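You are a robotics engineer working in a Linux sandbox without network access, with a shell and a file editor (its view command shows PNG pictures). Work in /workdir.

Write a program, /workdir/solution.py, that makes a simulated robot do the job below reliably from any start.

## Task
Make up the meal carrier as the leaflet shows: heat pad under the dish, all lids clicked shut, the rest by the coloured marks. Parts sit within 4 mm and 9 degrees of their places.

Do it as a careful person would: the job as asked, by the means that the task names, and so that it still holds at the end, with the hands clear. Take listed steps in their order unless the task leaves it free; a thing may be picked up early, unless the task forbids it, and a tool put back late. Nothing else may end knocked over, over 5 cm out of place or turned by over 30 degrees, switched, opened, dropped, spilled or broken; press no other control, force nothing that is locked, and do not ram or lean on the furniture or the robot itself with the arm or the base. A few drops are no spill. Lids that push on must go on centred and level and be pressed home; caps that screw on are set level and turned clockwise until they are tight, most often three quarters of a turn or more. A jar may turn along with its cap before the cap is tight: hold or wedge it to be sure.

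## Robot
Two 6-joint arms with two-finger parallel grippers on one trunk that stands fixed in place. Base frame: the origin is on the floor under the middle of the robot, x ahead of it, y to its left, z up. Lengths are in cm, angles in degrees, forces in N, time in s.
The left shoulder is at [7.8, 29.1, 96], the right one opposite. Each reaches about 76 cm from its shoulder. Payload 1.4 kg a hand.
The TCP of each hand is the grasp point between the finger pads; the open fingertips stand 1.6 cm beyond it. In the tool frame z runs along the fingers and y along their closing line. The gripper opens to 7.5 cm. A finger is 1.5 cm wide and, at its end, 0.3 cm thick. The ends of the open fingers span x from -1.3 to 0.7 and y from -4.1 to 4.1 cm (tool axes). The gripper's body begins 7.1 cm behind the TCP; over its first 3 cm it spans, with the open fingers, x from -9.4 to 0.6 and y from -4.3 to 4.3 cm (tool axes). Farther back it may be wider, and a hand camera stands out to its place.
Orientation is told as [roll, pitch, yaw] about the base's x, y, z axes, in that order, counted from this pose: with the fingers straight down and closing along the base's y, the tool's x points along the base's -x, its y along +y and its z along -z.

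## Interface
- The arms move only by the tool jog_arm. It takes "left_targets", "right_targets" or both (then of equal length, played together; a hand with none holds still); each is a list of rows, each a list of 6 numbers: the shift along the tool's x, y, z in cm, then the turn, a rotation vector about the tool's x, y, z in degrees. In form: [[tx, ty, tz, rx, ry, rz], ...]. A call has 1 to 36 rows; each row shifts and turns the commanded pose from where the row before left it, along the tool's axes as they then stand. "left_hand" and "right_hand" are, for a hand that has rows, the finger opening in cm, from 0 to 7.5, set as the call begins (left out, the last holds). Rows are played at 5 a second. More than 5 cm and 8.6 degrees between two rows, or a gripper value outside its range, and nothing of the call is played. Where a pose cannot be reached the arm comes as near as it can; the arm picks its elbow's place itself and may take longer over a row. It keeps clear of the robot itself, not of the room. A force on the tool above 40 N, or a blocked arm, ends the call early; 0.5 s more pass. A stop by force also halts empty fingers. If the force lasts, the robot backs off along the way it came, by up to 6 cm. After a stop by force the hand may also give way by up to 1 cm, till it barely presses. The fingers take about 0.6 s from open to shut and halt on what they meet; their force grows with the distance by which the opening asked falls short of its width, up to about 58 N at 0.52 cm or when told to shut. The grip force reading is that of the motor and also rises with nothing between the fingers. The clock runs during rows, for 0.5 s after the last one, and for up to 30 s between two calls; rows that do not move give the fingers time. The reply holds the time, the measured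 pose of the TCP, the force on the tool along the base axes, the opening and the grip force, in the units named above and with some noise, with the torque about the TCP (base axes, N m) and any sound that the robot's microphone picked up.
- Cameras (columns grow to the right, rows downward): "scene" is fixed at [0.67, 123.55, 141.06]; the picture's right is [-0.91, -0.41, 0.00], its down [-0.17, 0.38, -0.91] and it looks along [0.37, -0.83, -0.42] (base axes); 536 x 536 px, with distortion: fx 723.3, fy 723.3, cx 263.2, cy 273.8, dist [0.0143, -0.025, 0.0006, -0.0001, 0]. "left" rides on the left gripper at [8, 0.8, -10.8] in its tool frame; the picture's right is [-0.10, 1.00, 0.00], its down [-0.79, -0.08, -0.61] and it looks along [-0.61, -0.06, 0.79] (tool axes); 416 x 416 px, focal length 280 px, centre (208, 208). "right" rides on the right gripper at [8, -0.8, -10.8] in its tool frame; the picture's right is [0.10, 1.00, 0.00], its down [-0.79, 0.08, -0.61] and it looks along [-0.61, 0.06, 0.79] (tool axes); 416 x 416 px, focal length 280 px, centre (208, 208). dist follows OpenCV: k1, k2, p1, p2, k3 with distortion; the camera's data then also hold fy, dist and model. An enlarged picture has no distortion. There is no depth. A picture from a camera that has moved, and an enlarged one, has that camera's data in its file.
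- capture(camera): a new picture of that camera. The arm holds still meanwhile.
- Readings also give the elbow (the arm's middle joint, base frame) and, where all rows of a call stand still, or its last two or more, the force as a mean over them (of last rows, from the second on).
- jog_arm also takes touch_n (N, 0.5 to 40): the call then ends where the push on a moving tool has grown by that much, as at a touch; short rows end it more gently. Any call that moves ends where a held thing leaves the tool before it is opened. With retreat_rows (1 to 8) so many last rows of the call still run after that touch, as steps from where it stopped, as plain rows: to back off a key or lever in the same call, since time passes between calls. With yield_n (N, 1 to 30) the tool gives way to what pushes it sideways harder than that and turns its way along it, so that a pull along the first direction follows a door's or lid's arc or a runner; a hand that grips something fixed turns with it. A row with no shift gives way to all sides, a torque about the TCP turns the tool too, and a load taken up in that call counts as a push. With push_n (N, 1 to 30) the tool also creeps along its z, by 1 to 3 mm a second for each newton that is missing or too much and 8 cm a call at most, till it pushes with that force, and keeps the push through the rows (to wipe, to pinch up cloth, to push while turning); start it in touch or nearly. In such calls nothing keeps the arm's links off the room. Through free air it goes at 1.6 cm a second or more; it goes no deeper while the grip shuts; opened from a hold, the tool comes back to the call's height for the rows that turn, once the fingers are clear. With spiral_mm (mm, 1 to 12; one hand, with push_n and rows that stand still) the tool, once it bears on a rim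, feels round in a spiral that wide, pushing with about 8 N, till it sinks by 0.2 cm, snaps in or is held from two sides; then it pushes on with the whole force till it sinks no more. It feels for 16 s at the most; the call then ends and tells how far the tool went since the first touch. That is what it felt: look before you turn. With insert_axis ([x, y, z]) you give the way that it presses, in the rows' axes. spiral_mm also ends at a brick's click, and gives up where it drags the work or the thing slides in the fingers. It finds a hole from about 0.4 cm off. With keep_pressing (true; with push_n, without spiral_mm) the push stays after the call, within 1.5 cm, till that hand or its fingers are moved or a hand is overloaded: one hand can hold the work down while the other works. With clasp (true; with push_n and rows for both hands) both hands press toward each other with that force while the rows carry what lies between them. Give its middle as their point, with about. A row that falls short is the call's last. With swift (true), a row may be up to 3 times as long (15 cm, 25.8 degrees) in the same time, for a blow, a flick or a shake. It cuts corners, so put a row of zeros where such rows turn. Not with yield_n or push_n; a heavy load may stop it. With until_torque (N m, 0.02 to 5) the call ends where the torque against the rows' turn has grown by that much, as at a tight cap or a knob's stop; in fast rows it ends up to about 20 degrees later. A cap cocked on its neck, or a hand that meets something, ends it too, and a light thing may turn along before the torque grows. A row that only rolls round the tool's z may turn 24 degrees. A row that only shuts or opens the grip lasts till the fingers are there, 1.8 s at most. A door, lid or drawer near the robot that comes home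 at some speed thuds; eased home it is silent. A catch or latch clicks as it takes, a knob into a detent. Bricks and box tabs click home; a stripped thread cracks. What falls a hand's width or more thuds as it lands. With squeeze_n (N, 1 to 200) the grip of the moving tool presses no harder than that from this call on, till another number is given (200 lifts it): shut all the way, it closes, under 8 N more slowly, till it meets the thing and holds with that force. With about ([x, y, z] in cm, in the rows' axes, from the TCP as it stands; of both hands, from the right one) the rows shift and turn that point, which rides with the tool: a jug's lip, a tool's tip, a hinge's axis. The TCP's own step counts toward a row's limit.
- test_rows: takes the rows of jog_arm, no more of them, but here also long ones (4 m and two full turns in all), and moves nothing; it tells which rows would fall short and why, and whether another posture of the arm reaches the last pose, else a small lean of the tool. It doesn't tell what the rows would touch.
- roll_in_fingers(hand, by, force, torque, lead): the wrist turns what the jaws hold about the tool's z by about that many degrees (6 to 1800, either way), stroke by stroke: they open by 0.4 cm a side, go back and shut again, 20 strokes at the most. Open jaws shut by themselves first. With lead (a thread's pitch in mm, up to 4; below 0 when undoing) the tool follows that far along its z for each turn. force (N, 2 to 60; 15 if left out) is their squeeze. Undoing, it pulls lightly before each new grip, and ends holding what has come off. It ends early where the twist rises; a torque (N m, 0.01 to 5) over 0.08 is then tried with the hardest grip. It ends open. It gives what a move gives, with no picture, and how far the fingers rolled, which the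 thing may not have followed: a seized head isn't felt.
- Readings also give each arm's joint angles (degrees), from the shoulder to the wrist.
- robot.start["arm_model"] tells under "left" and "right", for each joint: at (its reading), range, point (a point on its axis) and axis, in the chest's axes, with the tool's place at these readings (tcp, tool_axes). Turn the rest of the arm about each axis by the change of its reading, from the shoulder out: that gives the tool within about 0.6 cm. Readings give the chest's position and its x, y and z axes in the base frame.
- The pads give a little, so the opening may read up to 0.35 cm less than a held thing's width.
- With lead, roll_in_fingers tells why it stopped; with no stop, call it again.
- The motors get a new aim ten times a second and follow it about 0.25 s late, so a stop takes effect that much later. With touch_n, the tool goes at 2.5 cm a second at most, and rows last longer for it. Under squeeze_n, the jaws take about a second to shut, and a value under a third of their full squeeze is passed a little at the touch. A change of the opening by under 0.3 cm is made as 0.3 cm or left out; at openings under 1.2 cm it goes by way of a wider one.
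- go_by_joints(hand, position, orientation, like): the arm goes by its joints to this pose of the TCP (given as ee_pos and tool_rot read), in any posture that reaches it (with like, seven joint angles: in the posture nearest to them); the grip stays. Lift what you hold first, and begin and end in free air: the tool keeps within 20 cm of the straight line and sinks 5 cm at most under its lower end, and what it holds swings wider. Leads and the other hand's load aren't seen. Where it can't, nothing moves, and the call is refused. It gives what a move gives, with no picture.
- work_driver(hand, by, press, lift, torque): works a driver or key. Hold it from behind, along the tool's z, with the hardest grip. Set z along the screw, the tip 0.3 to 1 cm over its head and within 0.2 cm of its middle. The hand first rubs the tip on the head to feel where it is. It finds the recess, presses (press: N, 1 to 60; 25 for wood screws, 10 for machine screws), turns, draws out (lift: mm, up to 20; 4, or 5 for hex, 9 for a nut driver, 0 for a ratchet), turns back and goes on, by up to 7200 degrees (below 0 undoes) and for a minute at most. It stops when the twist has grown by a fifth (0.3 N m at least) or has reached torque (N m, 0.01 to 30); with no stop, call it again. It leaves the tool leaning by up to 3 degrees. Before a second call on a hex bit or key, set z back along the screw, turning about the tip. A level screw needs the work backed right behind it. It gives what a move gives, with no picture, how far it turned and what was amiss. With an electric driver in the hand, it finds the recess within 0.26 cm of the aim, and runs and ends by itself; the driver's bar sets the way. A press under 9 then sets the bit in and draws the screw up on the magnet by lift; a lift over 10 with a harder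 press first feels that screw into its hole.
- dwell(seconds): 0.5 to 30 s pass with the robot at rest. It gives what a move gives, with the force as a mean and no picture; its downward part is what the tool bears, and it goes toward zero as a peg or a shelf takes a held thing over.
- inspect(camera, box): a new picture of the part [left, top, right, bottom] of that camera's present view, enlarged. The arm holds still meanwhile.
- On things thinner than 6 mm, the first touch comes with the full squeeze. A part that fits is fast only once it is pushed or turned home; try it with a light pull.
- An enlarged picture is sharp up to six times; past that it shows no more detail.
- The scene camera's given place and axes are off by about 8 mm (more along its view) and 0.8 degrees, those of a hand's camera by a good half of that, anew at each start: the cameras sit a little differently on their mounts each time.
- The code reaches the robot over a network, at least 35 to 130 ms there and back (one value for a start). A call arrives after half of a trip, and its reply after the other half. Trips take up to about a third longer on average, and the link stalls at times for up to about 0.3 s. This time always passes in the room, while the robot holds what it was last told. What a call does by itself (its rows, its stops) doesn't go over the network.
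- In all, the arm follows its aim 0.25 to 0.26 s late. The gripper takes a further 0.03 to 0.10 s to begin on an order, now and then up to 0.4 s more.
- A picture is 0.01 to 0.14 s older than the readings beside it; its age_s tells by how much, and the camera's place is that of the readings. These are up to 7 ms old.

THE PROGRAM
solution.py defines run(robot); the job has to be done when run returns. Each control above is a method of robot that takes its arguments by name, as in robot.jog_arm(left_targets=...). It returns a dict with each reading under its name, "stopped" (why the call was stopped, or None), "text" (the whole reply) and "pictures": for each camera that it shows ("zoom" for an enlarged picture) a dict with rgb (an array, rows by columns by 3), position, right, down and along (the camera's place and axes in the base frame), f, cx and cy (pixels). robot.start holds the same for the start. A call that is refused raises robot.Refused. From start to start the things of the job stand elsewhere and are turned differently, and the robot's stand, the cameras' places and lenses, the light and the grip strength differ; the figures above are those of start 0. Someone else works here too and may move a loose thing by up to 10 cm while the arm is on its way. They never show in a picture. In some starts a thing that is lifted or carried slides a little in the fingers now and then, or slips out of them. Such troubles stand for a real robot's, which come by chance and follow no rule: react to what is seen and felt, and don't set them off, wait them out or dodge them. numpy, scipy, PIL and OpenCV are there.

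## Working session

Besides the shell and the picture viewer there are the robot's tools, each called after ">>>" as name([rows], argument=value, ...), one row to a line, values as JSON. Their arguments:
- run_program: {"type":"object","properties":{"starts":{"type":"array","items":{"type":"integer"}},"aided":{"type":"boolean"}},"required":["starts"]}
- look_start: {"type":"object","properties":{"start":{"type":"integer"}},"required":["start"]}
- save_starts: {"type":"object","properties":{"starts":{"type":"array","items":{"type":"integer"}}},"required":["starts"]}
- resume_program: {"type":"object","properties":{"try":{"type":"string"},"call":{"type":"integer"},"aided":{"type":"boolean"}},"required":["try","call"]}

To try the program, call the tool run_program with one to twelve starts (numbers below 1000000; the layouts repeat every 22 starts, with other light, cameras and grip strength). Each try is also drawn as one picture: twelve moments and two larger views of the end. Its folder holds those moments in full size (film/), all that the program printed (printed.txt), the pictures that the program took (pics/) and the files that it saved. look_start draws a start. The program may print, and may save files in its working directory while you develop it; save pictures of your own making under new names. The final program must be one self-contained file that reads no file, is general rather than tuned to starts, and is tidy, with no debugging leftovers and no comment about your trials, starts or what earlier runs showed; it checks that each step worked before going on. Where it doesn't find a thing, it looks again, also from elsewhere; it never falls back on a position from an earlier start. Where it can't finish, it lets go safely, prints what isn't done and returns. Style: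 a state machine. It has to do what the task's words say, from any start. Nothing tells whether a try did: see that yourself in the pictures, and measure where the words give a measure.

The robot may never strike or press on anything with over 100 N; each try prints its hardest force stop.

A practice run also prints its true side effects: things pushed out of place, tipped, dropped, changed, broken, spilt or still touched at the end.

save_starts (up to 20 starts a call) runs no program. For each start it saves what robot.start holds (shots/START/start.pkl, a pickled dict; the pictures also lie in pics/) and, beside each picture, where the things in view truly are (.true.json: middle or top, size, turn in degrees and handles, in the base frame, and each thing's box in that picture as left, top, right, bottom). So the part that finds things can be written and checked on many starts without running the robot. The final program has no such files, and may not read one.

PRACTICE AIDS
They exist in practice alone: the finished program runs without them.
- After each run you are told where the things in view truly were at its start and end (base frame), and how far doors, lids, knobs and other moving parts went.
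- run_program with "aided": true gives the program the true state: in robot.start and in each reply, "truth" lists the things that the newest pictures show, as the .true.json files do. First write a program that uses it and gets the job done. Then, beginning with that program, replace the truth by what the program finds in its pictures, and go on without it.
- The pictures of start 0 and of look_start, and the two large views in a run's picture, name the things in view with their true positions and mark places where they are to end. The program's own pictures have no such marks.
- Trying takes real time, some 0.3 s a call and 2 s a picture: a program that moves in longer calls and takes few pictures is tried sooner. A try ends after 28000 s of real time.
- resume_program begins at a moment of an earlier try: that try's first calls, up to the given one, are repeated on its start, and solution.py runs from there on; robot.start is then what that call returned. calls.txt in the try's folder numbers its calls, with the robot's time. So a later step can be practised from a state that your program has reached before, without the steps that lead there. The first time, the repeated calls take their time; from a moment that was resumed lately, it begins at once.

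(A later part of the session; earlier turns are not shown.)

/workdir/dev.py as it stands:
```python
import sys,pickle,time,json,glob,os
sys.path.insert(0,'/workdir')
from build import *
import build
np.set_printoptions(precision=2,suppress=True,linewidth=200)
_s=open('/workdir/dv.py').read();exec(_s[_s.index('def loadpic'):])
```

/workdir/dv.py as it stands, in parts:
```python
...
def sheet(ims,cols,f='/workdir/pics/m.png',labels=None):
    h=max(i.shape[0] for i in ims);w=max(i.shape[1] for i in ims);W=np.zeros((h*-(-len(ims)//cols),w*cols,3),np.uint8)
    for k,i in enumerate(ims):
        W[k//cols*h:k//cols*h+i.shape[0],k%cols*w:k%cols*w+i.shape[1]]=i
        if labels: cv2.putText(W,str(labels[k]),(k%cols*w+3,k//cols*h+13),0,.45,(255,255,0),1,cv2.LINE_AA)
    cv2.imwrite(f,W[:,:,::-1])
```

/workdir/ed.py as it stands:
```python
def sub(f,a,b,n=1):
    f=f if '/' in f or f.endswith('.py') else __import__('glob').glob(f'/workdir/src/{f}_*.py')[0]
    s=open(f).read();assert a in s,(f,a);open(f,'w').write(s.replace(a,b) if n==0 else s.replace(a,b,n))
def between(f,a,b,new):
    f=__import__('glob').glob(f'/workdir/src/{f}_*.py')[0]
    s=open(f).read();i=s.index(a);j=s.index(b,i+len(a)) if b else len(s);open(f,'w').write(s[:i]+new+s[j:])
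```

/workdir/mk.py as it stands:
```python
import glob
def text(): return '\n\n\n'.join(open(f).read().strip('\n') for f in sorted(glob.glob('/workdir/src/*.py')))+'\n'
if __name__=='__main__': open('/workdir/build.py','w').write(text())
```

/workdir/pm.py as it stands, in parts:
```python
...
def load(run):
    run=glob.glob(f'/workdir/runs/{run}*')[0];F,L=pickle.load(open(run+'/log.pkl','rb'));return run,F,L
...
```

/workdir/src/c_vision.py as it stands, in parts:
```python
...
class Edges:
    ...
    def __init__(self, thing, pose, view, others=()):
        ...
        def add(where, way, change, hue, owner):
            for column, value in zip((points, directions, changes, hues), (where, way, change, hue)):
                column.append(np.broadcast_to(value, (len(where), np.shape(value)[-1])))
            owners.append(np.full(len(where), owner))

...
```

```bash
cd /workdir && python3 - <<'E'
from ed import *
sub('c',"len(np.atleast_2d(value)[0])","np.shape(value)[-1]")
E
python3 mk.py; cat r3.py; head -30 runs/016_start1/log.txt
```

```text
from dev import *
exec(open('r1.py').read().split('LEVEL')[0])
for s in sys.argv[1:]:
    W,V=pickle.load(open(f'runs/012_start{s}/sv.pkl','rb'));print('start',s);t0=time.time()
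    W.parts=make_parts(W.carrier);old=World.claim;L=[]
    def claim(self,th,*a):
        r=old(self,th,*a);L.append(f'{th.name}:{r[0]:.2f}');return r
    World.claim=claim
    W.leaflet=make_leaflet();W.recognise([W.survey(A,V[A.hand]) for A in W.arms]);print(' '.join(l for l in L if not l.endswith('0.00')));L.clear()
    World.claim=old
    print(round(time.time()-t0),[(p.name,None if p.pose is None else p.pose[:2,3].round(1).tolist()) for p in W.parts if p.pose is None or p.name not in POS or np.linalg.norm(p.pose[:2,3]-POS[p.name])>(2 if s=='0' else .6)])
[0 t=0 r=0] survey 
   fit@24 carrier 287/293 d [-0.36  0.14 -0.36  0.28  0.34  0.07] 
   fit@26 carrier 125/127 d [ 0.01  0.01 -0.05  0.05 -0.01 -0.  ] 
   fit@28 carrier 0/3 d [0. 0. 0. 0. 0. 0.] 
   fit@30 carrier 553/629 d [-0.09 -0.01 -0.11  0.31 -0.03 -0.08] 
   fit@57 carrier 343/351 d [ 0.05  0.06 -0.07  0.    0.05 -0.07] 
   fit@59 carrier 110/111 d [ 0.17 -0.17 -0.09 -0.14 -0.04 -0.13] 
   fit@61 carrier 0/0 d [0. 0. 0. 0. 0. 0.] 
   fit@63 carrier 526/546 d [-0.2   0.09 -0.25 -0.19  0.06  0.19] 
Traceback (most recent call last):
  File "/workdir/harness.py", line 78, in go
    state=state()
  File "/workdir/build.py", line 1327, in survey
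    world.recognise(sightings)
    ~~~~~~~~~~~~~~~^^^^^^^^^^^
  File "/workdir/build.py", line 1267, in recognise
    claims = {part: self.claim_part(part, sightings) for part in self.parts if part.pose is None}
                    ~~~~~~~~~~~~~~~^^^^^^^^^^^^^^^^^
  File "/workdir/build.py", line 1262, in claim_part
    return max((self.claim(thing, views, places - (0, 0, foot)) for views, places in sightings), key=lambda claim: claim[0])
  File "/workdir/build.py", line 1262, in <genexpr>
    return max((self.claim(thing, views, places - (0, 0, foot)) for views, places in sightings), key=lambda claim: claim[0])
                ~~~~~~~~~~^^^^^^^^^^^^^^^^^^^^^^^^^^^^^^^^^^^^^
  File "/workdir/harness.py", line 38, in g
    try: return f(*a,**k)
                ~^^^^^^^^
  File "/workdir/build.py", line 1240, in claim
    found = search(thing, views, places, others)
  File "/workdir/build.py", line 604, in search
    scores = colours[blocks == number] * edge_score(inside, shift(*inside.mean(axis=0)) @ turn("z", yaw))
```

>>> run_program(starts=[1,2,3])

```text
start 1: the program ran to its end; ended at 160 s after 76 calls; force stops 0; side effects: none; picture: runs/017_start1/film.png
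truly, at the start (base frame, cm): meal carrier middle [48.2, 16.0, 77.8], turned -91.0 degrees; heat pad middle [60.3, 43.7, 77.2], turned -91.0 degrees; dinner dish middle [39.6, 44.1, 78.7], turned -91.0 degrees; finger roll middle [58.7, 56.1, 78.4], turned -91.0 degrees; easy grip fork middle [43.3, 58.8, 77.4], turned -1.0 degrees; easy grip spoon middle [43.2, 53.6, 77.4], turned -1.0 degrees; soup pot middle [45.4, -17.0, 78.9], turned -91.0 degrees; pea pot middle [45.3, -25.3, 78.9], turned -91.0 degrees; custard pot middle [45.5, -8.7, 78.9], turned -91.0 degrees; feeding cup middle [53.6, -25.4, 80.4], turned -91.0 degrees; drinking straw middle [61.0, -26.2, 83.1], turned -91.0 degrees; butter portion middle [53.0, -8.1, 77.3], turned -91.0 degrees; jam portion middle [59.8, -8.2, 77.3], turned -91.0 degrees; little salt pot middle [56.9, -12.3, 78.6], turned -91.0 degrees; little pepper pot middle [61.0, -15.4, 78.6], turned -91.0 degrees; diet peg middle [61.1, -20.7, 78.3], turned -91.0 degrees
truly, at the end (base frame, cm): meal carrier middle [48.2, 16.0, 77.8], turned -91.0 degrees; heat pad middle [57.5, 39.8, 78.0], turned -157.0 degrees; dinner dish middle [39.6, 44.1, 78.7], turned -91.0 degrees; finger roll middle [58.7, 56.1, 78.4], turned -91.0 degrees; easy grip fork middle [43.3, 58.8, 77.4], turned -1.0 degrees; easy grip spoon middle [43.2, 53.6, 77.4], turned -1.0 degrees; soup pot middle [45.4, -17.0, 78.9], turned -91.0 degrees; pea pot middle [45.3, -25.3, 78.9], turned -91.0 degrees; custard pot middle [45.5, -8.7, 78.9], turned -91.0 degrees; feeding cup middle [53.6, -25.4, 80.4], turned -91.0 degrees; drinking straw middle [61.0, -26.2, 83.1], turned -91.0 degrees; butter portion middle [53.0, -8.1, 77.3], turned -91.0 degrees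; little salt pot middle [56.9, -12.3, 78.6], turned -91.0 degrees; little pepper pot middle [61.0, -15.4, 78.6], turned -91.0 degrees; diet peg middle [61.1, -20.7, 78.3], turned -91.0 degrees; dish lid middle [50.9, 44.0, 77.8], turned -91.0 degrees
END 76 159.8 166 tries 10000000000000000000 not done 20 ['UNFINISHED the heat pad was not found']

start 2: the program ran to its end; ended at 262 s after 136 calls; force stops 0; side effects: mc dish is still touched; picture: runs/017_start2/film.png
truly, at the start (base frame, cm): meal carrier middle [48.2, 8.9, 77.8], turned -91.0 degrees; heat pad middle [60.3, 36.6, 77.2], turned -91.0 degrees; dinner dish middle [39.6, 37.1, 78.7], turned -91.0 degrees; finger roll middle [58.7, 49.0, 78.4], turned -91.0 degrees; easy grip fork middle [43.2, 51.7, 77.4], turned -1.0 degrees; easy grip spoon middle [43.2, 46.5, 77.4], turned -1.0 degrees; soup pot middle [45.4, -24.1, 78.9], turned -91.0 degrees; pea pot middle [45.3, -32.4, 78.9], turned -91.0 degrees; custard pot middle [45.5, -15.8, 78.9], turned -91.0 degrees; feeding cup middle [53.6, -32.5, 80.4], turned -91.0 degrees; drinking straw middle [61.0, -33.2, 83.1], turned -91.0 degrees; butter portion middle [53.0, -15.2, 77.3], turned -91.0 degrees; jam portion middle [59.8, -15.2, 77.3], turned -91.0 degrees; little salt pot middle [56.9, -19.4, 78.6], turned -91.0 degrees; little pepper pot middle [61.0, -22.4, 78.6], turned -91.0 degrees; diet peg middle [61.1, -27.7, 78.3], turned -91.0 degrees
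truly, at the end (base frame, cm): meal carrier middle [48.2, 8.9, 77.8], turned -91.0 degrees; heat pad middle [47.5, 19.2, 77.4], turned 90.0 degrees; dinner dish middle [47.2, 19.1, 81.5], turned -91.0 degrees; finger roll middle [58.7, 49.0, 78.4], turned -91.0 degrees; easy grip fork middle [43.2, 51.7, 77.4], turned -1.0 degrees; easy grip spoon middle [43.2, 46.5, 77.4], turned -1.0 degrees; soup pot middle [45.4, -24.1, 78.9], turned -91.0 degrees; pea pot middle [45.3, -32.4, 78.9], turned -91.0 degrees; custard pot middle [45.5, -15.8, 78.9], turned -91.0 degrees; feeding cup middle [53.6, -32.5, 80.4], turned -91.0 degrees; drinking straw middle [61.0, -33.2, 83.1], turned -91.0 degrees; butter portion middle [53.0, -15.2, 77.3], turned -91.0 degrees; little salt pot middle [56.9, -19.4, 78.6], turned -91.0 degrees; little pepper pot middle [61.0, -22.4, 78.6], turned -91.0 degrees; diet peg middle [61.1, -27.7, 78.3], turned -91.0 degrees; dish lid middle [50.4, 37.0, 77.8], turned -93.0 degrees
END 136 262.2 291 tries 11000000000000000000 not done 19 ['UNFINISHED the dish does not go in']

start 3: the program ran to its end; ended at 259 s after 137 calls; force stops 0; side effects: none; picture: runs/017_start3/film.png
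truly, at the start (base frame, cm): meal carrier middle [51.8, 5.4, 77.8], turned -91.0 degrees; heat pad middle [63.8, 33.1, 77.2], turned -91.0 degrees; dinner dish middle [43.1, 33.5, 78.7], turned -91.0 degrees; finger roll middle [62.3, 45.5, 78.4], turned -91.0 degrees; easy grip fork middle [46.8, 48.2, 77.4], turned -1.0 degrees; easy grip spoon middle [46.7, 43.0, 77.4], turned -1.0 degrees; soup pot middle [48.9, -27.6, 78.9], turned -91.0 degrees; pea pot middle [48.8, -35.9, 78.9], turned -91.0 degrees; custard pot middle [49.0, -19.3, 78.9], turned -91.0 degrees; feeding cup middle [57.1, -36.0, 80.4], turned -91.0 degrees; drinking straw middle [64.5, -36.8, 83.1], turned -91.0 degrees; butter portion middle [56.5, -18.7, 77.3], turned -91.0 degrees; jam portion middle [63.3, -18.8, 77.3], turned -91.0 degrees; little salt pot middle [60.4, -23.0, 78.6], turned -91.0 degrees; little pepper pot middle [64.6, -26.0, 78.6], turned -91.0 degrees; diet peg middle [64.6, -31.3, 78.3], turned -91.0 degrees
truly, at the end (base frame, cm): meal carrier middle [51.8, 5.4, 77.8], turned -91.0 degrees; dinner dish middle [51.0, 15.7, 80.5], turned -90.0 degrees; finger roll middle [62.3, 45.5, 78.4], turned -91.0 degrees; easy grip fork middle [46.8, 48.2, 77.4], turned -1.0 degrees; easy grip spoon middle [46.7, 43.0, 77.4], turned -1.0 degrees; soup pot middle [48.9, -27.6, 78.9], turned -91.0 degrees; pea pot middle [48.8, -35.9, 78.9], turned -91.0 degrees; custard pot middle [49.0, -19.3, 78.9], turned -91.0 degrees; feeding cup middle [57.1, -36.0, 80.4], turned -91.0 degrees; drinking straw middle [64.5, -36.8, 83.1], turned -91.0 degrees; butter portion middle [56.5, -18.7, 77.3], turned -91.0 degrees; jam portion middle [63.3, -18.8, 77.3], turned -91.0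 degrees; little salt pot middle [60.4, -23.0, 78.6], turned -91.0 degrees; little pepper pot middle [64.6, -26.0, 78.6], turned -91.0 degrees; diet peg middle [64.6, -31.3, 78.3], turned -91.0 degrees; dish lid middle [53.6, 33.6, 77.8], turned -95.0 degrees
END 137 258.9 283 tries 12100000000000000000 not done 18 ['UNFINISHED the dish lid was not found']
```

```bash
cd /workdir && for s in 1 2 3; do echo "== $s"; tail -n +10 runs/017_start$s/log.txt | cut -c1-170; done
```

```text
== 1
== heat pad try 1 left cost 7.90 tilt 35 twist 10 depth 3.0 sag [ 0.19 -0.22 -0.5   0.15 -0.11  0.2 ] [0.39 1.59 0.76 1.26 1.12 0.92]
[64 t=116 r=128] approach heat pad
   fit@66 carrier 0/0 d [0. 0. 0. 0. 0. 0.] 
   fit@66 heat pad 87/87 d [-0.04  0.24  0.06  0.12  0.02  0.23] at [11.8  28.11 -3.22] lean 0.6
[66 t=139 r=144] grasp heat pad
   settle 2 calls [-0.39  0.04 -0.55] -> [-0.09  0.1   0.06 -0.07 -0.01 -0.32]
[71 t=148 r=153] lift heat pad
   fit@73 carrier 0/0 d [0. 0. 0. 0. 0. 0.] 
   fit@73 heat pad 45/80 d [-0.31 -0.87  0.67 -0.27 -3.03  3.16] at [10.55 27.31 -1.66] lean 1.1
[73 t=150 r=157] carry heat pad
   ! 74 stopped in row 21 (left hand): the held thing left the tool; the commanded pose is now the measured one ['stopped in row 21 (left hand): the held thing left the t
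[74 t=156 r=164] let_go heat pad
   rise 2.60 -> [-0.01 -0.01  2.06] F [ 4. -0.  0.] w 7.2
[76 t=160 r=166] find heat pad
UNFINISHED the heat pad was not found
END 76 159.8 166 tries 10000000000000000000 not done 20
== 2
== heat pad try 1 left cost 8.57 tilt 30 twist 25 depth 3.0 sag [ 0.09 -0.24  0.1  -0.35 -0.08  0.06] [0.37 1.73 1.12 1.25 1.42 1.12]
[62 t=114 r=126] approach heat pad
   fit@64 carrier 0/0 d [0. 0. 0. 0. 0. 0.] 
   fit@64 heat pad 108/108 d [-0.04  0.04 -0.    0.16  0.06 -0.  ] at [11.74 27.92 -3.28] lean 0.5
[64 t=136 r=142] grasp heat pad
   settle 0 calls [-0.06 -0.1  -0.14] -> [-0.01 -0.09 -0.14 -0.22  0.3  -0.17]
[67 t=143 r=148] lift heat pad
   fit@69 carrier 0/0 d [0. 0. 0. 0. 0. 0.] 
   fit@69 heat pad 76/79 d [ 0.27  0.11 -0.03  1.03 -0.82  4.22] at [10.61 28.14 -2.57] lean 1.4
[69 t=145 r=152] carry heat pad
[71 t=155 r=163] aim heat pad
   fit@72 carrier 594/731 d [-0.05 -0.1   0.06 -0.25  0.08 -0.09] 
   fit@72 heat pad 76/80 d [ 0.04  0.04  0.02  0.05  0.13 -0.06] at [-0.98 10.38  1.62] lean 0.2
   settle 1 calls [-0.02 -0.08 -1.62] -> [ 0.05  0.   -0.35 -0.02 -0.32  0.03]
   settle 7 calls [-0.09  0.03 -2.95] -> [ 0.01  0.05 -0.46 -0.24 -0.17  0.12]
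[80 t=168 r=181] insert heat pad
   creep from [-0.14 -0.03  0.42] to [0.04 0.03 0.32] z -2.98 F [4. 1. 0.]
[82 t=172 r=185] release heat pad
   rise 2.70 -> [-0.05  0.01  2.55] F [-2.  0. -0.] w 5.93
[84 t=176 r=188] check heat pad
   fit@85 carrier 585/753 d [-0.03  0.02 -0.01  0.02  0.05  0.06] 
   fit@85 heat pad 82/82 d [ 0.13  0.    0.06 -0.1   0.06  0.21] at [-0.87 10.3  -2.94] lean 0.1
   fit@85 heat pad 81/82 d [ 0.09  0.07  0.06 -1.03 -0.68  0.09] at [-0.87 10.4  -2.92] lean 0.4
== dish try 1 left cost 0.41 tilt 20 twist 0 depth 1.4 sag [ 0.04 -0.12 -0.15  0.12 -0.03 -0.13] [0.37 1.87 1.12 1.3  1.4  1.14]
[85 t=176 r=188] approach dish
   fit@87 carrier 344/377 d [ 0.12  0.05 -0.1   0.2   0.07  0.13] 
   fit@87 dish 123/167 d [-0.03  0.08  0.01  0.11 -0.14  0.39] at [-9.01 28.12 -3.15] lean 0.2
[87 t=182 r=194] grasp dish
   settle 4 calls [ 0.5  -0.03  0.19] -> [ 0.01  0.01  0.07  0.09 -0.38  0.58]
[94 t=194 r=204] lift dish
   fit@96 carrier 348/389 d [-0.04 -0.06  0.    0.07 -0.02 -0.1 ] 
   fit@96 dish 93/123 d [ 0.34 -0.1  -0.17 -0.5  -0.6  -0.78] at [-9.28 27.99 -1.62] lean 0.5
[96 t=196 r=208] carry dish
[97 t=201 r=213] aim dish
   fit@98 carrier 453/488 d [ 0.03 -0.02  0.05  0.08 -0.05 -0.03] 
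   fit@98 dish 106/126 d [ 0.09  0.02 -0.07  0.31 -0.11  0.39] at [-1.11 10.06  0.86] lean 0.8
   settle 3 calls [ 0.11  0.24 -0.86] -> [-0.03  0.04 -0.25 -0.28 -0.59  0.  ]
[101 t=205 r=220] insert dish
   creep from [-0.03 -0.04  0.8 ] to [ 0.25 -0.15  0.58] z -0.39 F [ 4. -2.  2.]
   creep from [ 0.25 -0.15  0.8 ] to [ 0.42 -0.14  0.62] z -0.57 F [ 0.  1. -0.]
   creep from [ 0.42 -0.14  0.8 ] to [ 0.46 -0.17  0.76] z -0.61 F [ 5. -1.  2.]
   rise 1.81 -> [ 0.01 -0.01  1.52] F [ 4. -2. -3.] w 0.27
[107 t=217 r=234] aim dish
   fit@108 carrier 414/448 d [-0.01  0.    0.03 -0.03 -0.02  0.03] 
   fit@108 dish 94/123 d [-0.28  0.01  0.04  0.05  3.52  0.07] at [-0.82 10.13  0.92] lean 3.5
   settle 1 calls [-0.18  0.17 -0.92] -> [-0.03  0.02 -0.47 -0.56 -3.75 -0.11]
[109 t=219 r=237] insert dish
   creep from [-0.08  0.01  0.8 ] to [ 0.08 -0.06  0.61] z -0.48 F [ 5. -1. -1.]
   creep from [ 0.08 -0.06  0.8 ] to [ 0.15 -0.03  0.85] z -0.43 F [ 2. -1. -0.]
   rise 1.63 -> [-0.15  0.04  1.68] F [-0.  0. -3.] w 0.27
[113 t=226 r=246] aim dish
   fit@114 carrier 428/445 d [ 0.04 -0.02  0.04  0.01 -0.02  0.02] 
   fit@114 dish 94/123 d [-0.03 -0.    0.01  0.    0.16  0.  ] at [-1.08 10.32  1.24] lean 1.3
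   settle 5 calls [ 0.08 -0.02 -1.24] -> [ 0.    0.02 -0.51  0.34 -0.05  0.12]
[119 t=234 r=256] insert dish
   creep from [-0.14  0.03  0.8 ] to [-0.13  0.01  0.76] z -0.41 F [ 5. -1.  2.]
   rise 1.61 -> [-0.07  0.    1.61] F [ 6. -2. -2.] w 0.27
[122 t=240 r=263] aim dish
   fit@123 carrier 434/450 d [-0.02  0.01 -0.02  0.04 -0.   -0.06] 
   fit@123 dish 96/123 d [-0.    0.   -0.   -0.04  0.05 -0.01] at [-1.2 10.3  1.2] lean 1.5
   settle 3 calls [ 0.2  0.  -1.2] -> [-0.03 -0.05 -0.44 -0.24  0.23 -0.01]
[126 t=245 r=269] insert dish
   creep from [-0.06  0.07  0.8 ] to [0.03 0.02 0.7 ] z -0.38 F [ 1. -0.  1.]
   rise 1.58 -> [-0.01 -0.    1.52] F [-1.  1. -3.] w 0.27
[129 t=251 r=276] aim dish
   fit@130 carrier 420/440 d [ 0.02  0.01 -0.    0.03  0.    0.05] 
   fit@130 dish 95/122 d [-0.08  0.01 -0.    0.1   1.32  0.04] at [-1.07 10.31  1.11] lean 1.9
   settle 2 calls [ 0.07 -0.01 -1.11] -> [-0.    0.03 -0.24 -0.61 -2.02 -0.07]
[132 t=254 r=281] insert dish
   creep from [-0.09 -0.04  0.8 ] to [ 0.03 -0.09  0.6 ] z -0.35 F [ 4. -0. -0.]
   creep from [ 0.03 -0.09  0.8 ] to [ 0.29 -0.11  0.58] z -0.57 F [ 5. -3.  0.]
   creep from [ 0.29 -0.11  0.8 ] to [ 0.41 -0.13  0.65] z -0.72 F [ 3. -0. -0.]
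UNFINISHED the dish does not go in
END 136 262.2 291 tries 11000000000000000000 not done 19
== 3
== heat pad try 1 left cost 9.65 tilt 40 twist 25 depth 3.0 sag [ 0.06 -0.22  0.02 -0.41  0.08  0.05] [0.39 1.88 1.11 1.24 1.09 0.88]
[62 t=110 r=121] approach heat pad
   fit@64 carrier 0/0 d [0. 0. 0. 0. 0. 0.] 
   fit@64 heat pad 90/90 d [-0.1   0.02 -0.01  0.05  0.04  0.03] at [11.64 27.86 -3.26] lean 0.3
[64 t=133 r=135] grasp heat pad
   settle 1 calls [-0.11  0.   -0.46] -> [-0.1  -0.    0.08 -0.32  0.25  0.07]
[68 t=141 r=142] lift heat pad
   fit@70 carrier 0/0 d [0. 0. 0. 0. 0. 0.] 
   fit@70 heat pad 52/76 d [-0.12 -0.06  0.26 -1.11 -0.2   1.5 ] at [ 9.95 27.98 -2.02] lean 1.7
[70 t=143 r=146] carry heat pad
[72 t=153 r=157] aim heat pad
   fit@73 carrier 500/592 d [-0.08 -0.15  0.12 -0.16 -0.03 -0.1 ] 
   fit@73 heat pad 76/78 d [-0.21 -0.47 -0.24 -2.11 -0.57  1.85] at [-1.13  9.94  1.06] lean 1.9
   settle 1 calls [ 0.13  0.36 -1.06] -> [-0.07 -0.13 -0.49  0.18  2.37 -0.02]
   settle 1 calls [-0.24 -0.1  -3.09] -> [ 0.02 -0.03 -0.58  0.04  0.27 -0.26]
[75 t=157 r=163] insert heat pad
   creep from [-0.15  0.04  0.44] to [-0.1   0.02  0.41] z -2.89 F [-2.  2.  1.]
[77 t=161 r=168] release heat pad
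   rise 2.70 -> [-0.32  0.05  2.36] F [ 4. -0.  0.] w 5.94
[79 t=164 r=172] check heat pad
   fit@80 carrier 558/709 d [ 0.01 -0.03 -0.01 -0.    0.03 -0.05] 
   fit@80 heat pad 77/80 d [-0.06 -0.08 -0.01 -0.08  0.01  0.19] at [-1.06 10.22 -3.01] lean 0.1
   fit@80 heat pad 77/80 d [ 0.04 -0.1  -0.13 -0.28 -0.54 -0.01] at [-1.06 10.22 -3.01] lean 0.2
== dish try 1 left cost 0.42 tilt 20 twist 0 depth 1.4 sag [-0.08 -0.54  0.66 -0.42  0.2  -0.09] [0.4  2.01 1.12 1.2  1.11 0.89]
[80 t=164 r=173] approach dish
   fit@82 carrier 145/147 d [ 0.05  0.06 -0.1   0.08  0.03  0.04] 
   fit@82 dish 137/174 d [-0.03  0.03  0.01  0.13 -0.09  0.27] at [-8.98 28.05 -3.21] lean 0.3
[82 t=171 r=178] grasp dish
   settle 0 calls [ 0.12 -0.02  0.06] -> [ 0.09 -0.03  0.06  0.05 -0.3   0.04]
[85 t=176 r=183] lift dish
   fit@87 carrier 126/132 d [ 0.01 -0.01  0.04  0.01 -0.06  0.  ] 
   fit@87 dish 104/119 d [ 0.31  0.02 -0.24  0.84 -0.91  0.49] at [-9.33 28.03 -1.81] lean 1.0
[87 t=178 r=186] carry dish
[88 t=183 r=192] aim dish
   fit@89 carrier 57/87 d [ 0.02 -0.05  0.05 -0.06 -0.1  -0.01] 
   fit@89 dish 104/120 d [ 0.01  0.01 -0.01  0.    0.    0.  ] at [-1.45 10.76  0.76] lean 1.6
   settle 8 calls [ 0.45 -0.46 -0.76] -> [ 0.02 -0.01 -0.57 -0.17  0.09 -0.17]
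[97 t=195 r=206] insert dish
   creep from [-0.12  0.02  0.8 ] to [-0.02  0.01  0.61] z -0.39 F [ 2. -0. -0.]
   creep from [-0.02  0.01  0.8 ] to [-0.   -0.01  0.78] z -0.42 F [3. 0. 0.]
   rise 1.62 -> [-0.17  0.04  1.44] F [-0.  1. -4.] w 0.29
[101 t=203 r=216] aim dish
   fit@102 carrier 61/96 d [ 0.01 -0.    0.03  0.   -0.04 -0.03] 
   fit@102 dish 106/120 d [-0.02  0.01 -0.01  0.06  0.36 -0.05] at [-1.22 10.35  1.01] lean 1.2
   settle 2 calls [ 0.22 -0.05 -1.01] -> [ 0.01  0.02 -0.39 -0.39 -0.88  0.09]
[104 t=206 r=221] insert dish
   creep from [-0.11 -0.    0.8 ] to [0.07 0.   0.53] z -0.55 F [ 8. -1.  2.]
   creep from [0.07 0.   0.8 ] to [ 0.32 -0.    0.58] z -0.77 F [ 6. -2. -1.]
   creep from [ 0.32 -0.    0.8 ] to [ 0.55 -0.06  0.54] z -1.02 F [ 6. -0. -1.]
   creep from [ 0.55 -0.06  0.68] to [ 0.71 -0.09  0.56] z -1.14 F [ 8. -1. -0.]
[109 t=216 r=236] release dish
   rise 3.20 -> [ 0.06 -0.01  3.5 ] F [ 3. -0.  1.] w 1.19
[111 t=219 r=239] check dish
   fit@112 carrier 178/200 d [-0.07  0.07 -0.05  0.07  0.09 -0.04] 
   fit@112 dish 90/180 d [ 0.79  0.03 -0.08  0.2   0.35  0.29] at [-0.21 10.33 -1.48] lean 0.4
   fit@112 dish 123/180 d [-0.01  0.13 -0.25 -0.01  3.76  0.24] at [-0.3  10.34 -1.39] lean 3.0
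== dish try 2 left cost 0.41 tilt 20 twist 0 depth 1.4 sag [ 0.17 -0.7   0.31 -0.39 -0.01  0.2 ] [0.41 1.85 1.17 1.25 1.06 0.88]
[112 t=219 r=240] approach dish
   fit@114 carrier 197/212 d [ 0.03  0.11 -0.02  0.04 -0.01  0.06] 
   fit@114 dish 99/172 d [-0.06  0.   -0.03  0.08  0.02 -0.11] at [-0.37 10.34 -1.42] lean 3.0
[114 t=221 r=242] grasp dish
   settle 0 calls [-0.1  -0.02 -0.18] -> [-0.04 -0.04 -0.18  0.03  0.2   0.09]
[117 t=226 r=246] lift dish
   fit@119 carrier 97/131 d [ 0.04 -0.07  0.01  0.01 -0.12  0.19] 
   fit@119 dish 85/106 d [-0.16  0.01 -0.19  0.28  0.74  0.04] at [-0.77 10.51 -0.73] lean 4.7
[119 t=228 r=250] carry dish
[120 t=231 r=253] aim dish
   fit@121 carrier 23/55 d [-0.05 -0.06  0.04 -0.08 -0.02 -0.07] 
   fit@121 dish 86/119 d [-0.47  0.02  0.15 -0.21  2.43 -0.1 ] at [-2.22 10.97  0.9 ] lean 3.9
   settle 7 calls [ 1.22 -0.67 -0.9 ] -> [-0.    0.03 -0.64 -0.09  0.11  0.04]
[128 t=242 r=266] insert dish
   creep from [-0.17 -0.    0.8 ] to [-0.04  0.09  0.16] z -0.89 F [ 5.  0. -3.]
   creep from [-0.04  0.09  0.8 ] to [ 0.04 -0.01  0.5 ] z -1.19 F [ 1.  1. -2.]
   creep from [ 0.04 -0.01  0.51] to [ 0.07 -0.01  0.52] z -1.18 F [4. 0. 0.]
[132 t=250 r=276] release dish
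   rise 3.20 -> [-0.15  0.02  3.36] F [-1.  1. -0.] w 1.19
[134 t=253 r=278] check dish
   fit@135 carrier 195/211 d [-0.05 -0.   -0.01  0.05  0.04 -0.13] 
   fit@135 dish 127/149 d [ 0.14 -0.02 -0.04  0.33  0.    0.47] at [-0.86 10.28 -1.44] lean 0.3
   fit@135 dish 125/150 d [ 0.09 -0.01 -0.24 -0.07  0.88  0.48] at [-0.84 10.28 -1.42] lean 1.3
== dish lid try 1 left cost 1.64 tilt 10 twist 0 depth 0.8 sag [ 0.17 -0.32  0.08 -0.37 -0.03  0.24] [0.43 1.87 1.26 1.64 1.06 0.88]
[135 t=253 r=279] approach dish lid
   fit@137 carrier 0/0 d [0. 0. 0. 0. 0. 0.] 
   fit@137 dish lid 37/167 d [-0.45  0.17 -0.01 -0.04 -0.01  5.67] at [ 1.84 28.23 -3.18] lean 0.1
[137 t=259 r=283] find dish lid
UNFINISHED the dish lid was not found
END 137 258.9 283 tries 12100000000000000000 not done 18
```

```bash
cd /workdir && S=520 C=3 python3 pm.py 017_start2 98 108 130 017_start3 89 112 137; ls runs/017_start2/film
```

```text
00_0s.png
01_19s.png
02_34s.png
03_56s.png
04_76s.png
05_91s.png
06_114s.png
07_145s.png
08_170s.png
09_204s.png
10_226s.png
11_262s.png
```

View /workdir/pics/m.png

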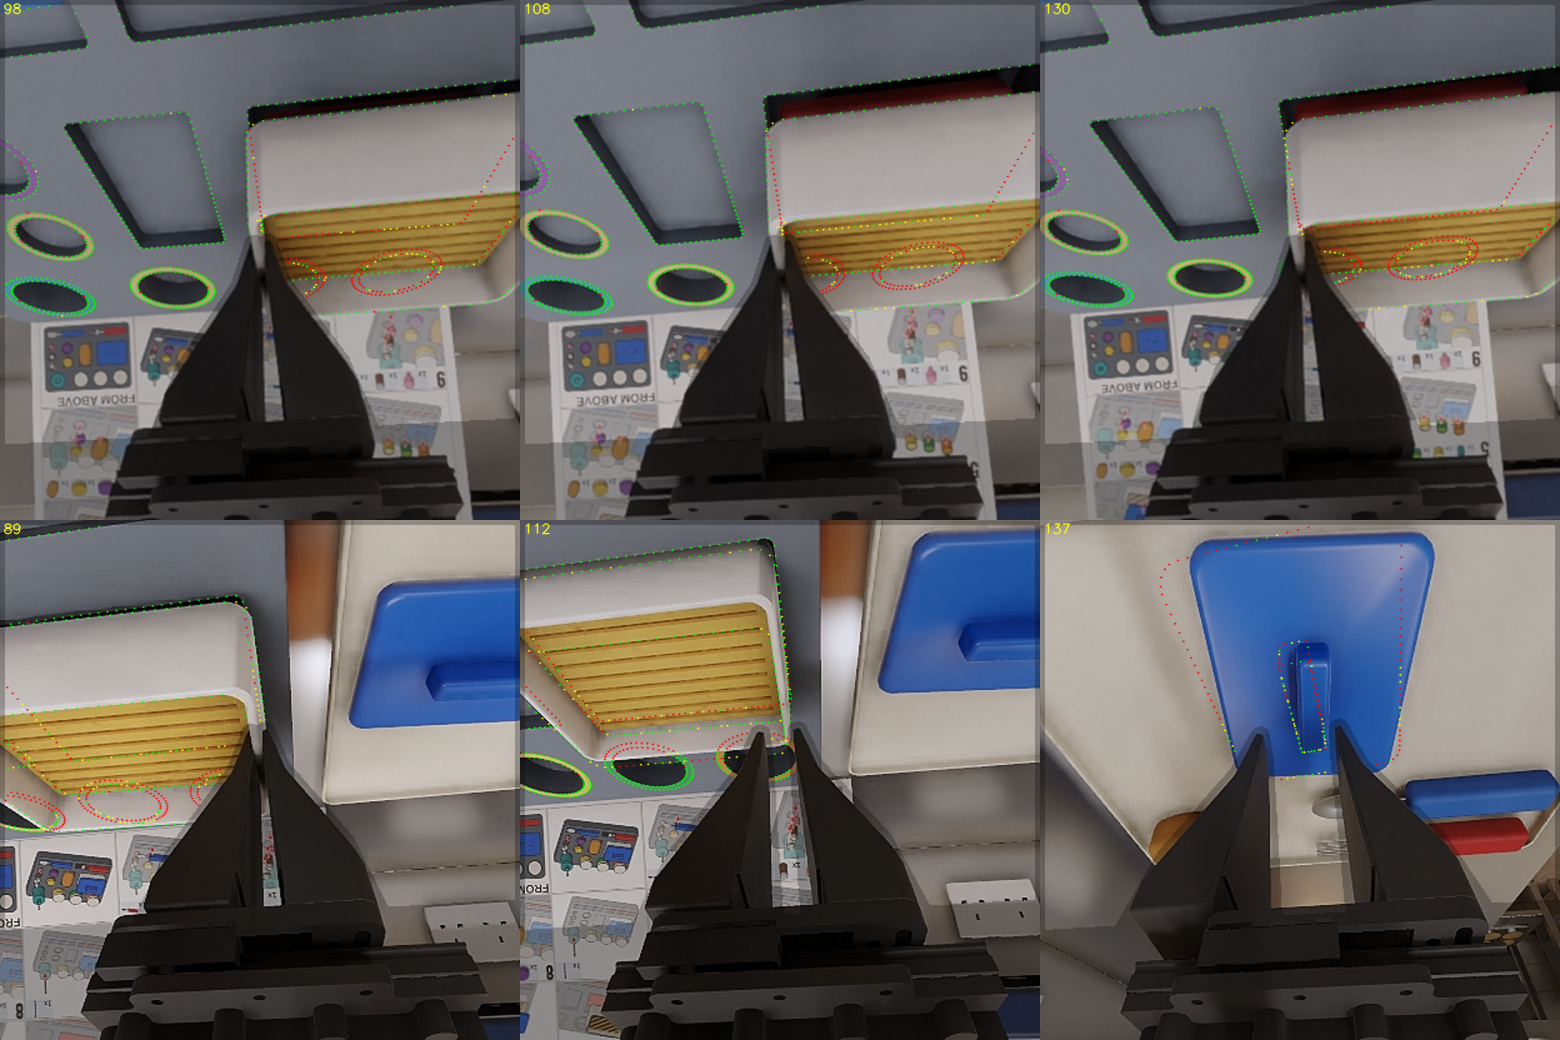

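View /workdir/runs/017_start2/film.png

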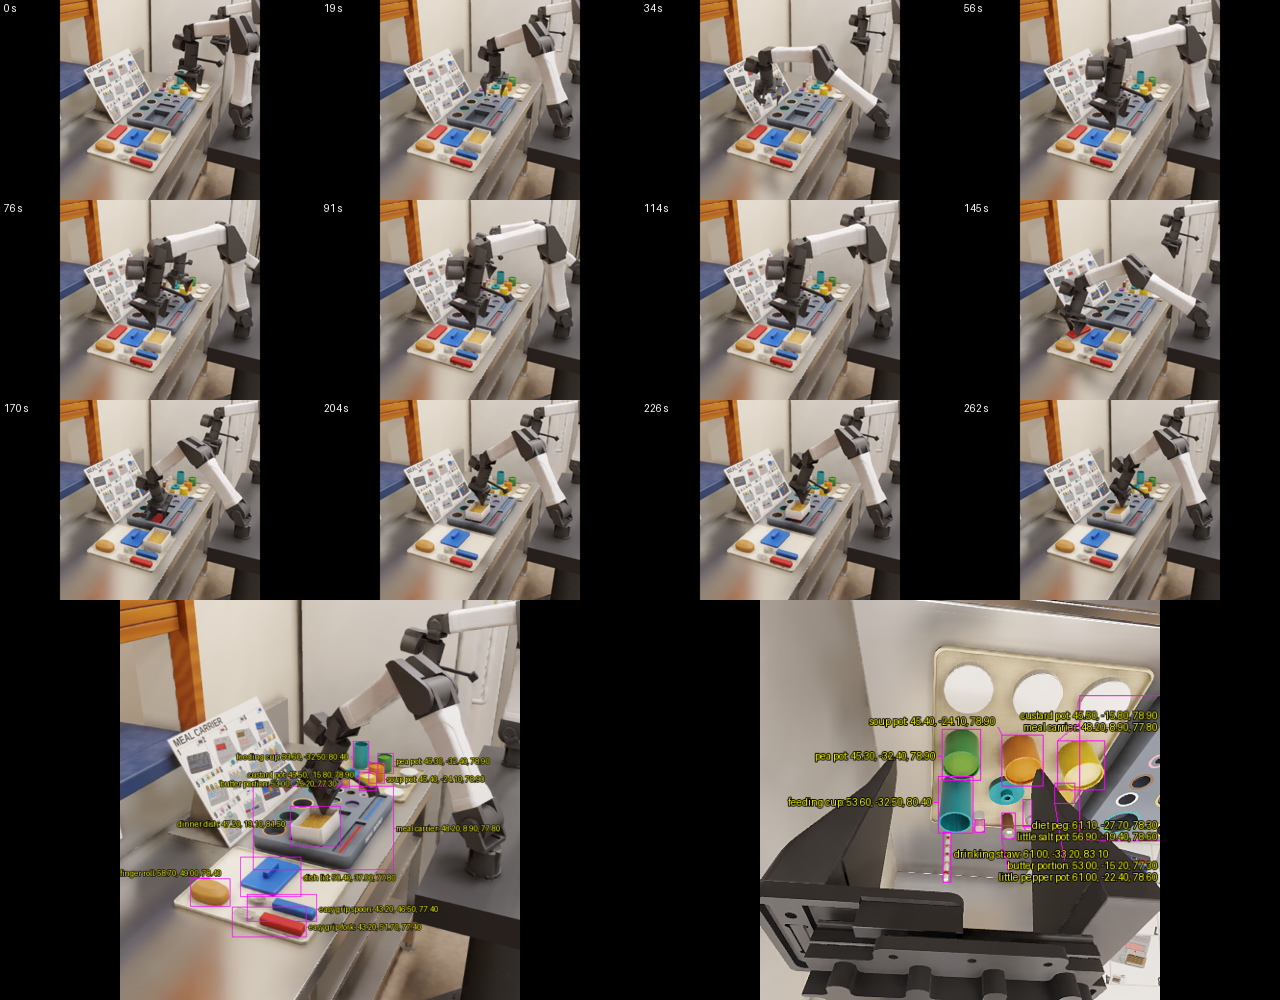

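```bash
cd /workdir && python3 - <<'E'
import pickle,glob,numpy as np,cv2
ims=[]
for f in sorted(glob.glob('shots/*/start.pkl'),key=lambda f:int(f.split('/')[1])):
    s=pickle.load(open(f,'rb'));p=s['pictures']['scene']
    print(f.split('/')[1],np.round(p['position'],0),np.round(p['along'],2),round(p['f']),p['rgb'].shape,[k for k in p if k not in('rgb','position','along','right','down','f','cx','cy')],np.round(s['chest position'],1))
    ims.append(p['rgb'])
from dev import sheet
sheet([cv2.resize(i,(390,390),interpolation=cv2.INTER_AREA) for i in ims[:12]],4)
E
```

```text
0 [  1. 124. 141.] [ 0.37 -0.83 -0.42] 723 (536, 536, 3) ['fy', 'dist', 'model', 'age_s'] [ 0. -0. 96.]
1 [  8. 111. 117.] [ 0.42 -0.84 -0.34] 650 (536, 536, 3) ['fy', 'dist', 'model', 'age_s'] [ 0. -0. 96.]
2 [ -1. 127. 146.] [ 0.36 -0.81 -0.46] 723 (536, 536, 3) ['fy', 'dist', 'model', 'age_s'] [ 0. -0. 96.]
3 [ 11.  97. 110.] [ 0.44 -0.86 -0.25] 580 (536, 536, 3) ['fy', 'dist', 'model', 'age_s'] [ 0. -0. 96.]
4 [ -2. 107. 111.] [ 0.51 -0.82 -0.25] 591 (536, 536, 3) ['fy', 'dist', 'model', 'age_s'] [-0. -0. 96.]
5 [ -8. 128. 135.] [ 0.41 -0.83 -0.37] 723 (536, 536, 3) ['fy', 'dist', 'model', 'age_s'] [ 0. -0. 96.]
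6 [ -5. 126. 125.] [ 0.42 -0.86 -0.29] 723 (536, 536, 3) ['fy', 'dist', 'model', 'age_s'] [ 0. -0. 96.]
7 [  7. 100. 121.] [ 0.44 -0.82 -0.37] 635 (536, 536, 3) ['fy', 'dist', 'model', 'age_s'] [ 0.  0. 96.]
8 [ 14.  92. 131.] [ 0.39 -0.78 -0.48] 620 (536, 536, 3) ['fy', 'dist', 'model', 'age_s'] [ 0.  0. 96.]
9 [ -3. 131. 134.] [ 0.38 -0.84 -0.38] 723 (536, 536, 3) ['fy', 'dist', 'model', 'age_s'] [-0. -0. 96.]
10 [  6.  94. 113.] [ 0.47 -0.83 -0.29] 554 (536, 536, 3) ['fy', 'dist', 'model', 'age_s'] [-0.  0. 96.]
11 [-10.  91. 122.] [ 0.55 -0.73 -0.41] 542 (536, 536, 3) ['fy', 'dist', 'model', 'age_s'] [ 0.  0. 96.]
12 [-10.  86. 109.] [ 0.65 -0.73 -0.22] 592 (536, 536, 3) ['fy', 'dist', 'model', 'age_s'] [ 0. -0. 96.]
13 [ -4.  97. 110.] [ 0.56 -0.79 -0.24] 625 (536, 536, 3) ['fy', 'dist', 'model', 'age_s'] [-0. -0. 96.]
14 [ -2. 127. 121.] [ 0.41 -0.87 -0.27] 723 (536, 536, 3) ['fy', 'dist', 'model', 'age_s'] [-0. -0. 96.]
15 [  4. 131. 137.] [ 0.35 -0.85 -0.39] 723 (536, 536, 3) ['fy', 'dist', 'model', 'age_s'] [ 0. -0. 96.]
16 [ 20.  96. 125.] [ 0.32 -0.85 -0.43] 596 (536, 536, 3) ['fy', 'dist', 'model', 'age_s'] [ 0.  0. 96.]
17 [ -0. 132. 133.] [ 0.36 -0.86 -0.36] 723 (536, 536, 3) ['fy', 'dist', 'model', 'age_s'] [-0. -0. 96.]
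18 [  4. 126. 133.] [ 0.36 -0.86 -0.36] 723 (536, 536, 3) ['fy', 'dist', 'model', 'age_s'] [ 0. -0. 96.]
19 [ 15.  97. 116.] [ 0.4  -0.86 -0.32] 594 (536, 536, 3) ['fy', 'dist', 'model', 'age_s'] [-0. -0. 96.]
20 [ 20.  99. 112.] [ 0.33 -0.9  -0.28] 562 (536, 536, 3) ['fy', 'dist', 'model', 'age_s'] [ 0. -0. 96.]
21 [  6.  94. 113.] [ 0.47 -0.84 -0.28] 551 (536, 536, 3) ['fy', 'dist', 'model', 'age_s'] [-0.  0. 96.]
22 [-21. 120. 122.] [ 0.56 -0.79 -0.25] 723 (536, 536, 3) ['fy', 'dist', 'model', 'age_s'] [-0.  0. 96.]
23 [ 11. 109. 126.] [ 0.38 -0.83 -0.42] 640 (536, 536, 3) ['fy', 'dist', 'model', 'age_s'] [-0.  0. 96.]
26 [-18. 136. 126.] [ 0.5  -0.81 -0.3 ] 723 (536, 536, 3) ['fy', 'dist', 'model', 'age_s'] [-0. -0. 96.]
44 [  7.  95. 118.] [ 0.48 -0.81 -0.33] 585 (536, 536, 3) ['fy', 'dist', 'model', 'age_s'] [-0. -0. 96.]
```

View /workdir/pics/m.png

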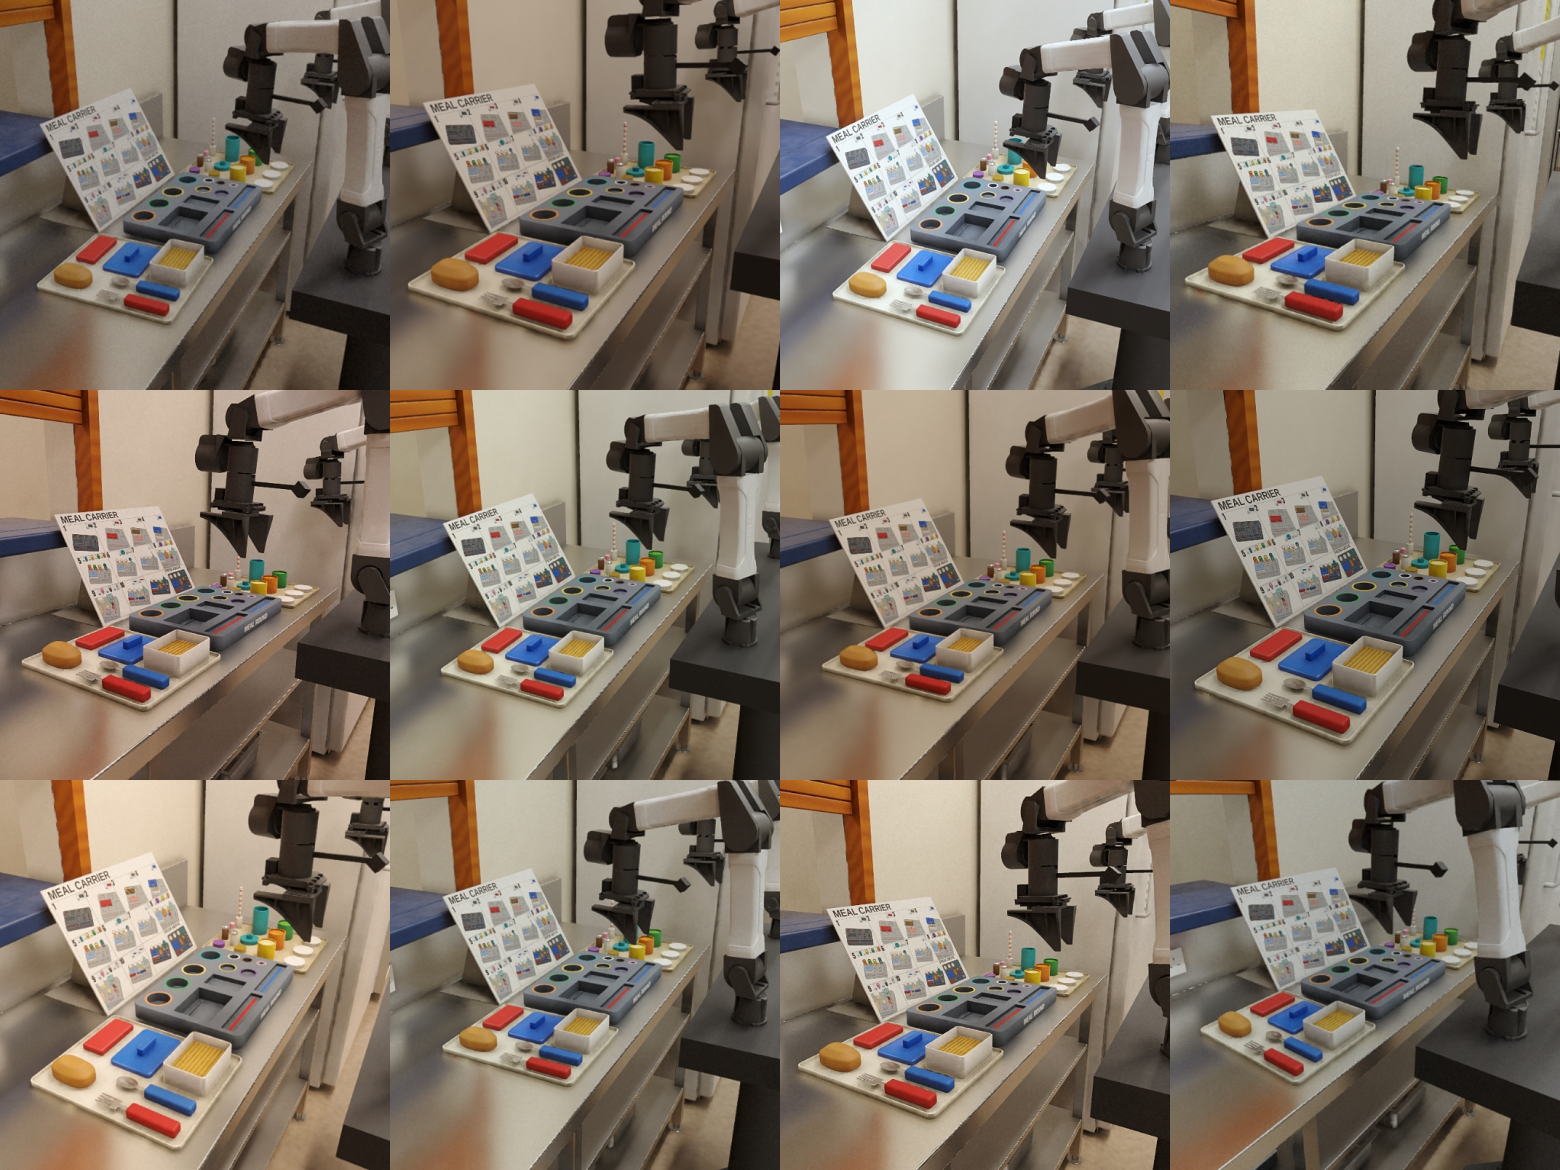

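```bash
cd /workdir && S=520 C=3 python3 pm.py 017_start1 66 73 017_start2 69 017_start3 64 70 73; python3 - <<'E'
import pickle
for s,r in ((1,range(66,76)),(3,range(64,73))):
    F,L=pickle.load(open(f'/workdir/runs/017_start{s}/log.pkl','rb'))
    for n,k,kw,rep in L:
        if n in r and k!='capture': print(s,n,len(kw.get('left_targets',[])),{a:b for a,b in kw.items() if 'targets' not in a},rep['left_grip_width'],rep['left_finger_force'],rep['left_ee_pos'],rep['stopped'])
E
ls runs/017_start1 runs/017_start1/film; cat start0/pics/000_scene.json; ls runs/*/pics | grep zoom | head -3
```

```text
1 67 11 {} 7.2 0.1 [60.61, 45.22, 79.81] None
1 68 4 {} 7.2 0.1 [59.99, 45.34, 79.01] None
1 69 4 {} 7.2 0.1 [60.29, 45.32, 79.2] None
1 70 1 {'squeeze_n': 15, 'left_hand': 0.0} 5.28 9.9 [60.31, 45.29, 79.22] None
1 71 1 {'squeeze_n': 15, 'left_hand': 0.0} 5.28 9.3 [60.31, 45.29, 79.22] None
1 72 8 {} 5.22 12.9 [59.71, 45.69, 80.1] None
1 74 36 {} 2.88 0.1 [55.31, 37.12, 85.11] stopped in row 21 (left hand): the held thing left the tool; the commanded pose is now the measured one
1 75 3 {'left_hand': 7.1771330594287255} 7.2 0.1 [55.31, 37.14, 85.09] None
3 65 11 {} 7.51 0.0 [63.69, 34.66, 79.24] None
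3 66 4 {} 7.51 0.1 [63.66, 34.67, 78.7] None
3 67 1 {'squeeze_n': 15, 'left_hand': 0.0} 5.08 15.6 [63.73, 34.63, 78.69] None
3 68 1 {'squeeze_n': 15, 'left_hand': 0.0} 5.08 15.5 [63.73, 34.63, 78.69] None
3 69 7 {} 5.05 14.9 [63.2, 34.68, 79.62] None
3 71 36 {} 5.05 14.8 [51.09, 14.31, 83.94] None
3 72 7 {} 5.05 14.2 [50.78, 13.69, 82.9] None
runs/017_start1:
calls.txt
ck64.pkl
ck66.pkl
ck71.pkl
ck73.pkl
ck74.pkl
ck76.pkl
film
film.png
log.pkl
log.txt
pics
printed.txt
solution.py
v24.pkl
v26.pkl
v28.pkl
v30.pkl
v57.pkl
v59.pkl
v61.pkl
v63.pkl
v66.pkl
v73.pkl

runs/017_start1/film:
00_0s.png
01_12s.png
02_27s.png
03_41s.png
04_56s.png
05_69s.png
06_75s.png
07_87s.png
08_101s.png
09_116s.png
10_147s.png
11_160s.png
{"position": [0.67, 123.55, 141.06], "right": [-0.9113, -0.4117, 0.0], "down": [-0.1732, 0.3834, -0.9072], "along": [0.3735, -0.8267, -0.4207], "f": 723.3, "cx": 263.2, "cy": 273.8, "fy": 723.3, "dist": [0.0143, -0.025, 0.0006, -0.0001, 0], "model": "radial", "age_s": 0.028}001_zoom.json
001_zoom.png
004_zoom.json
```

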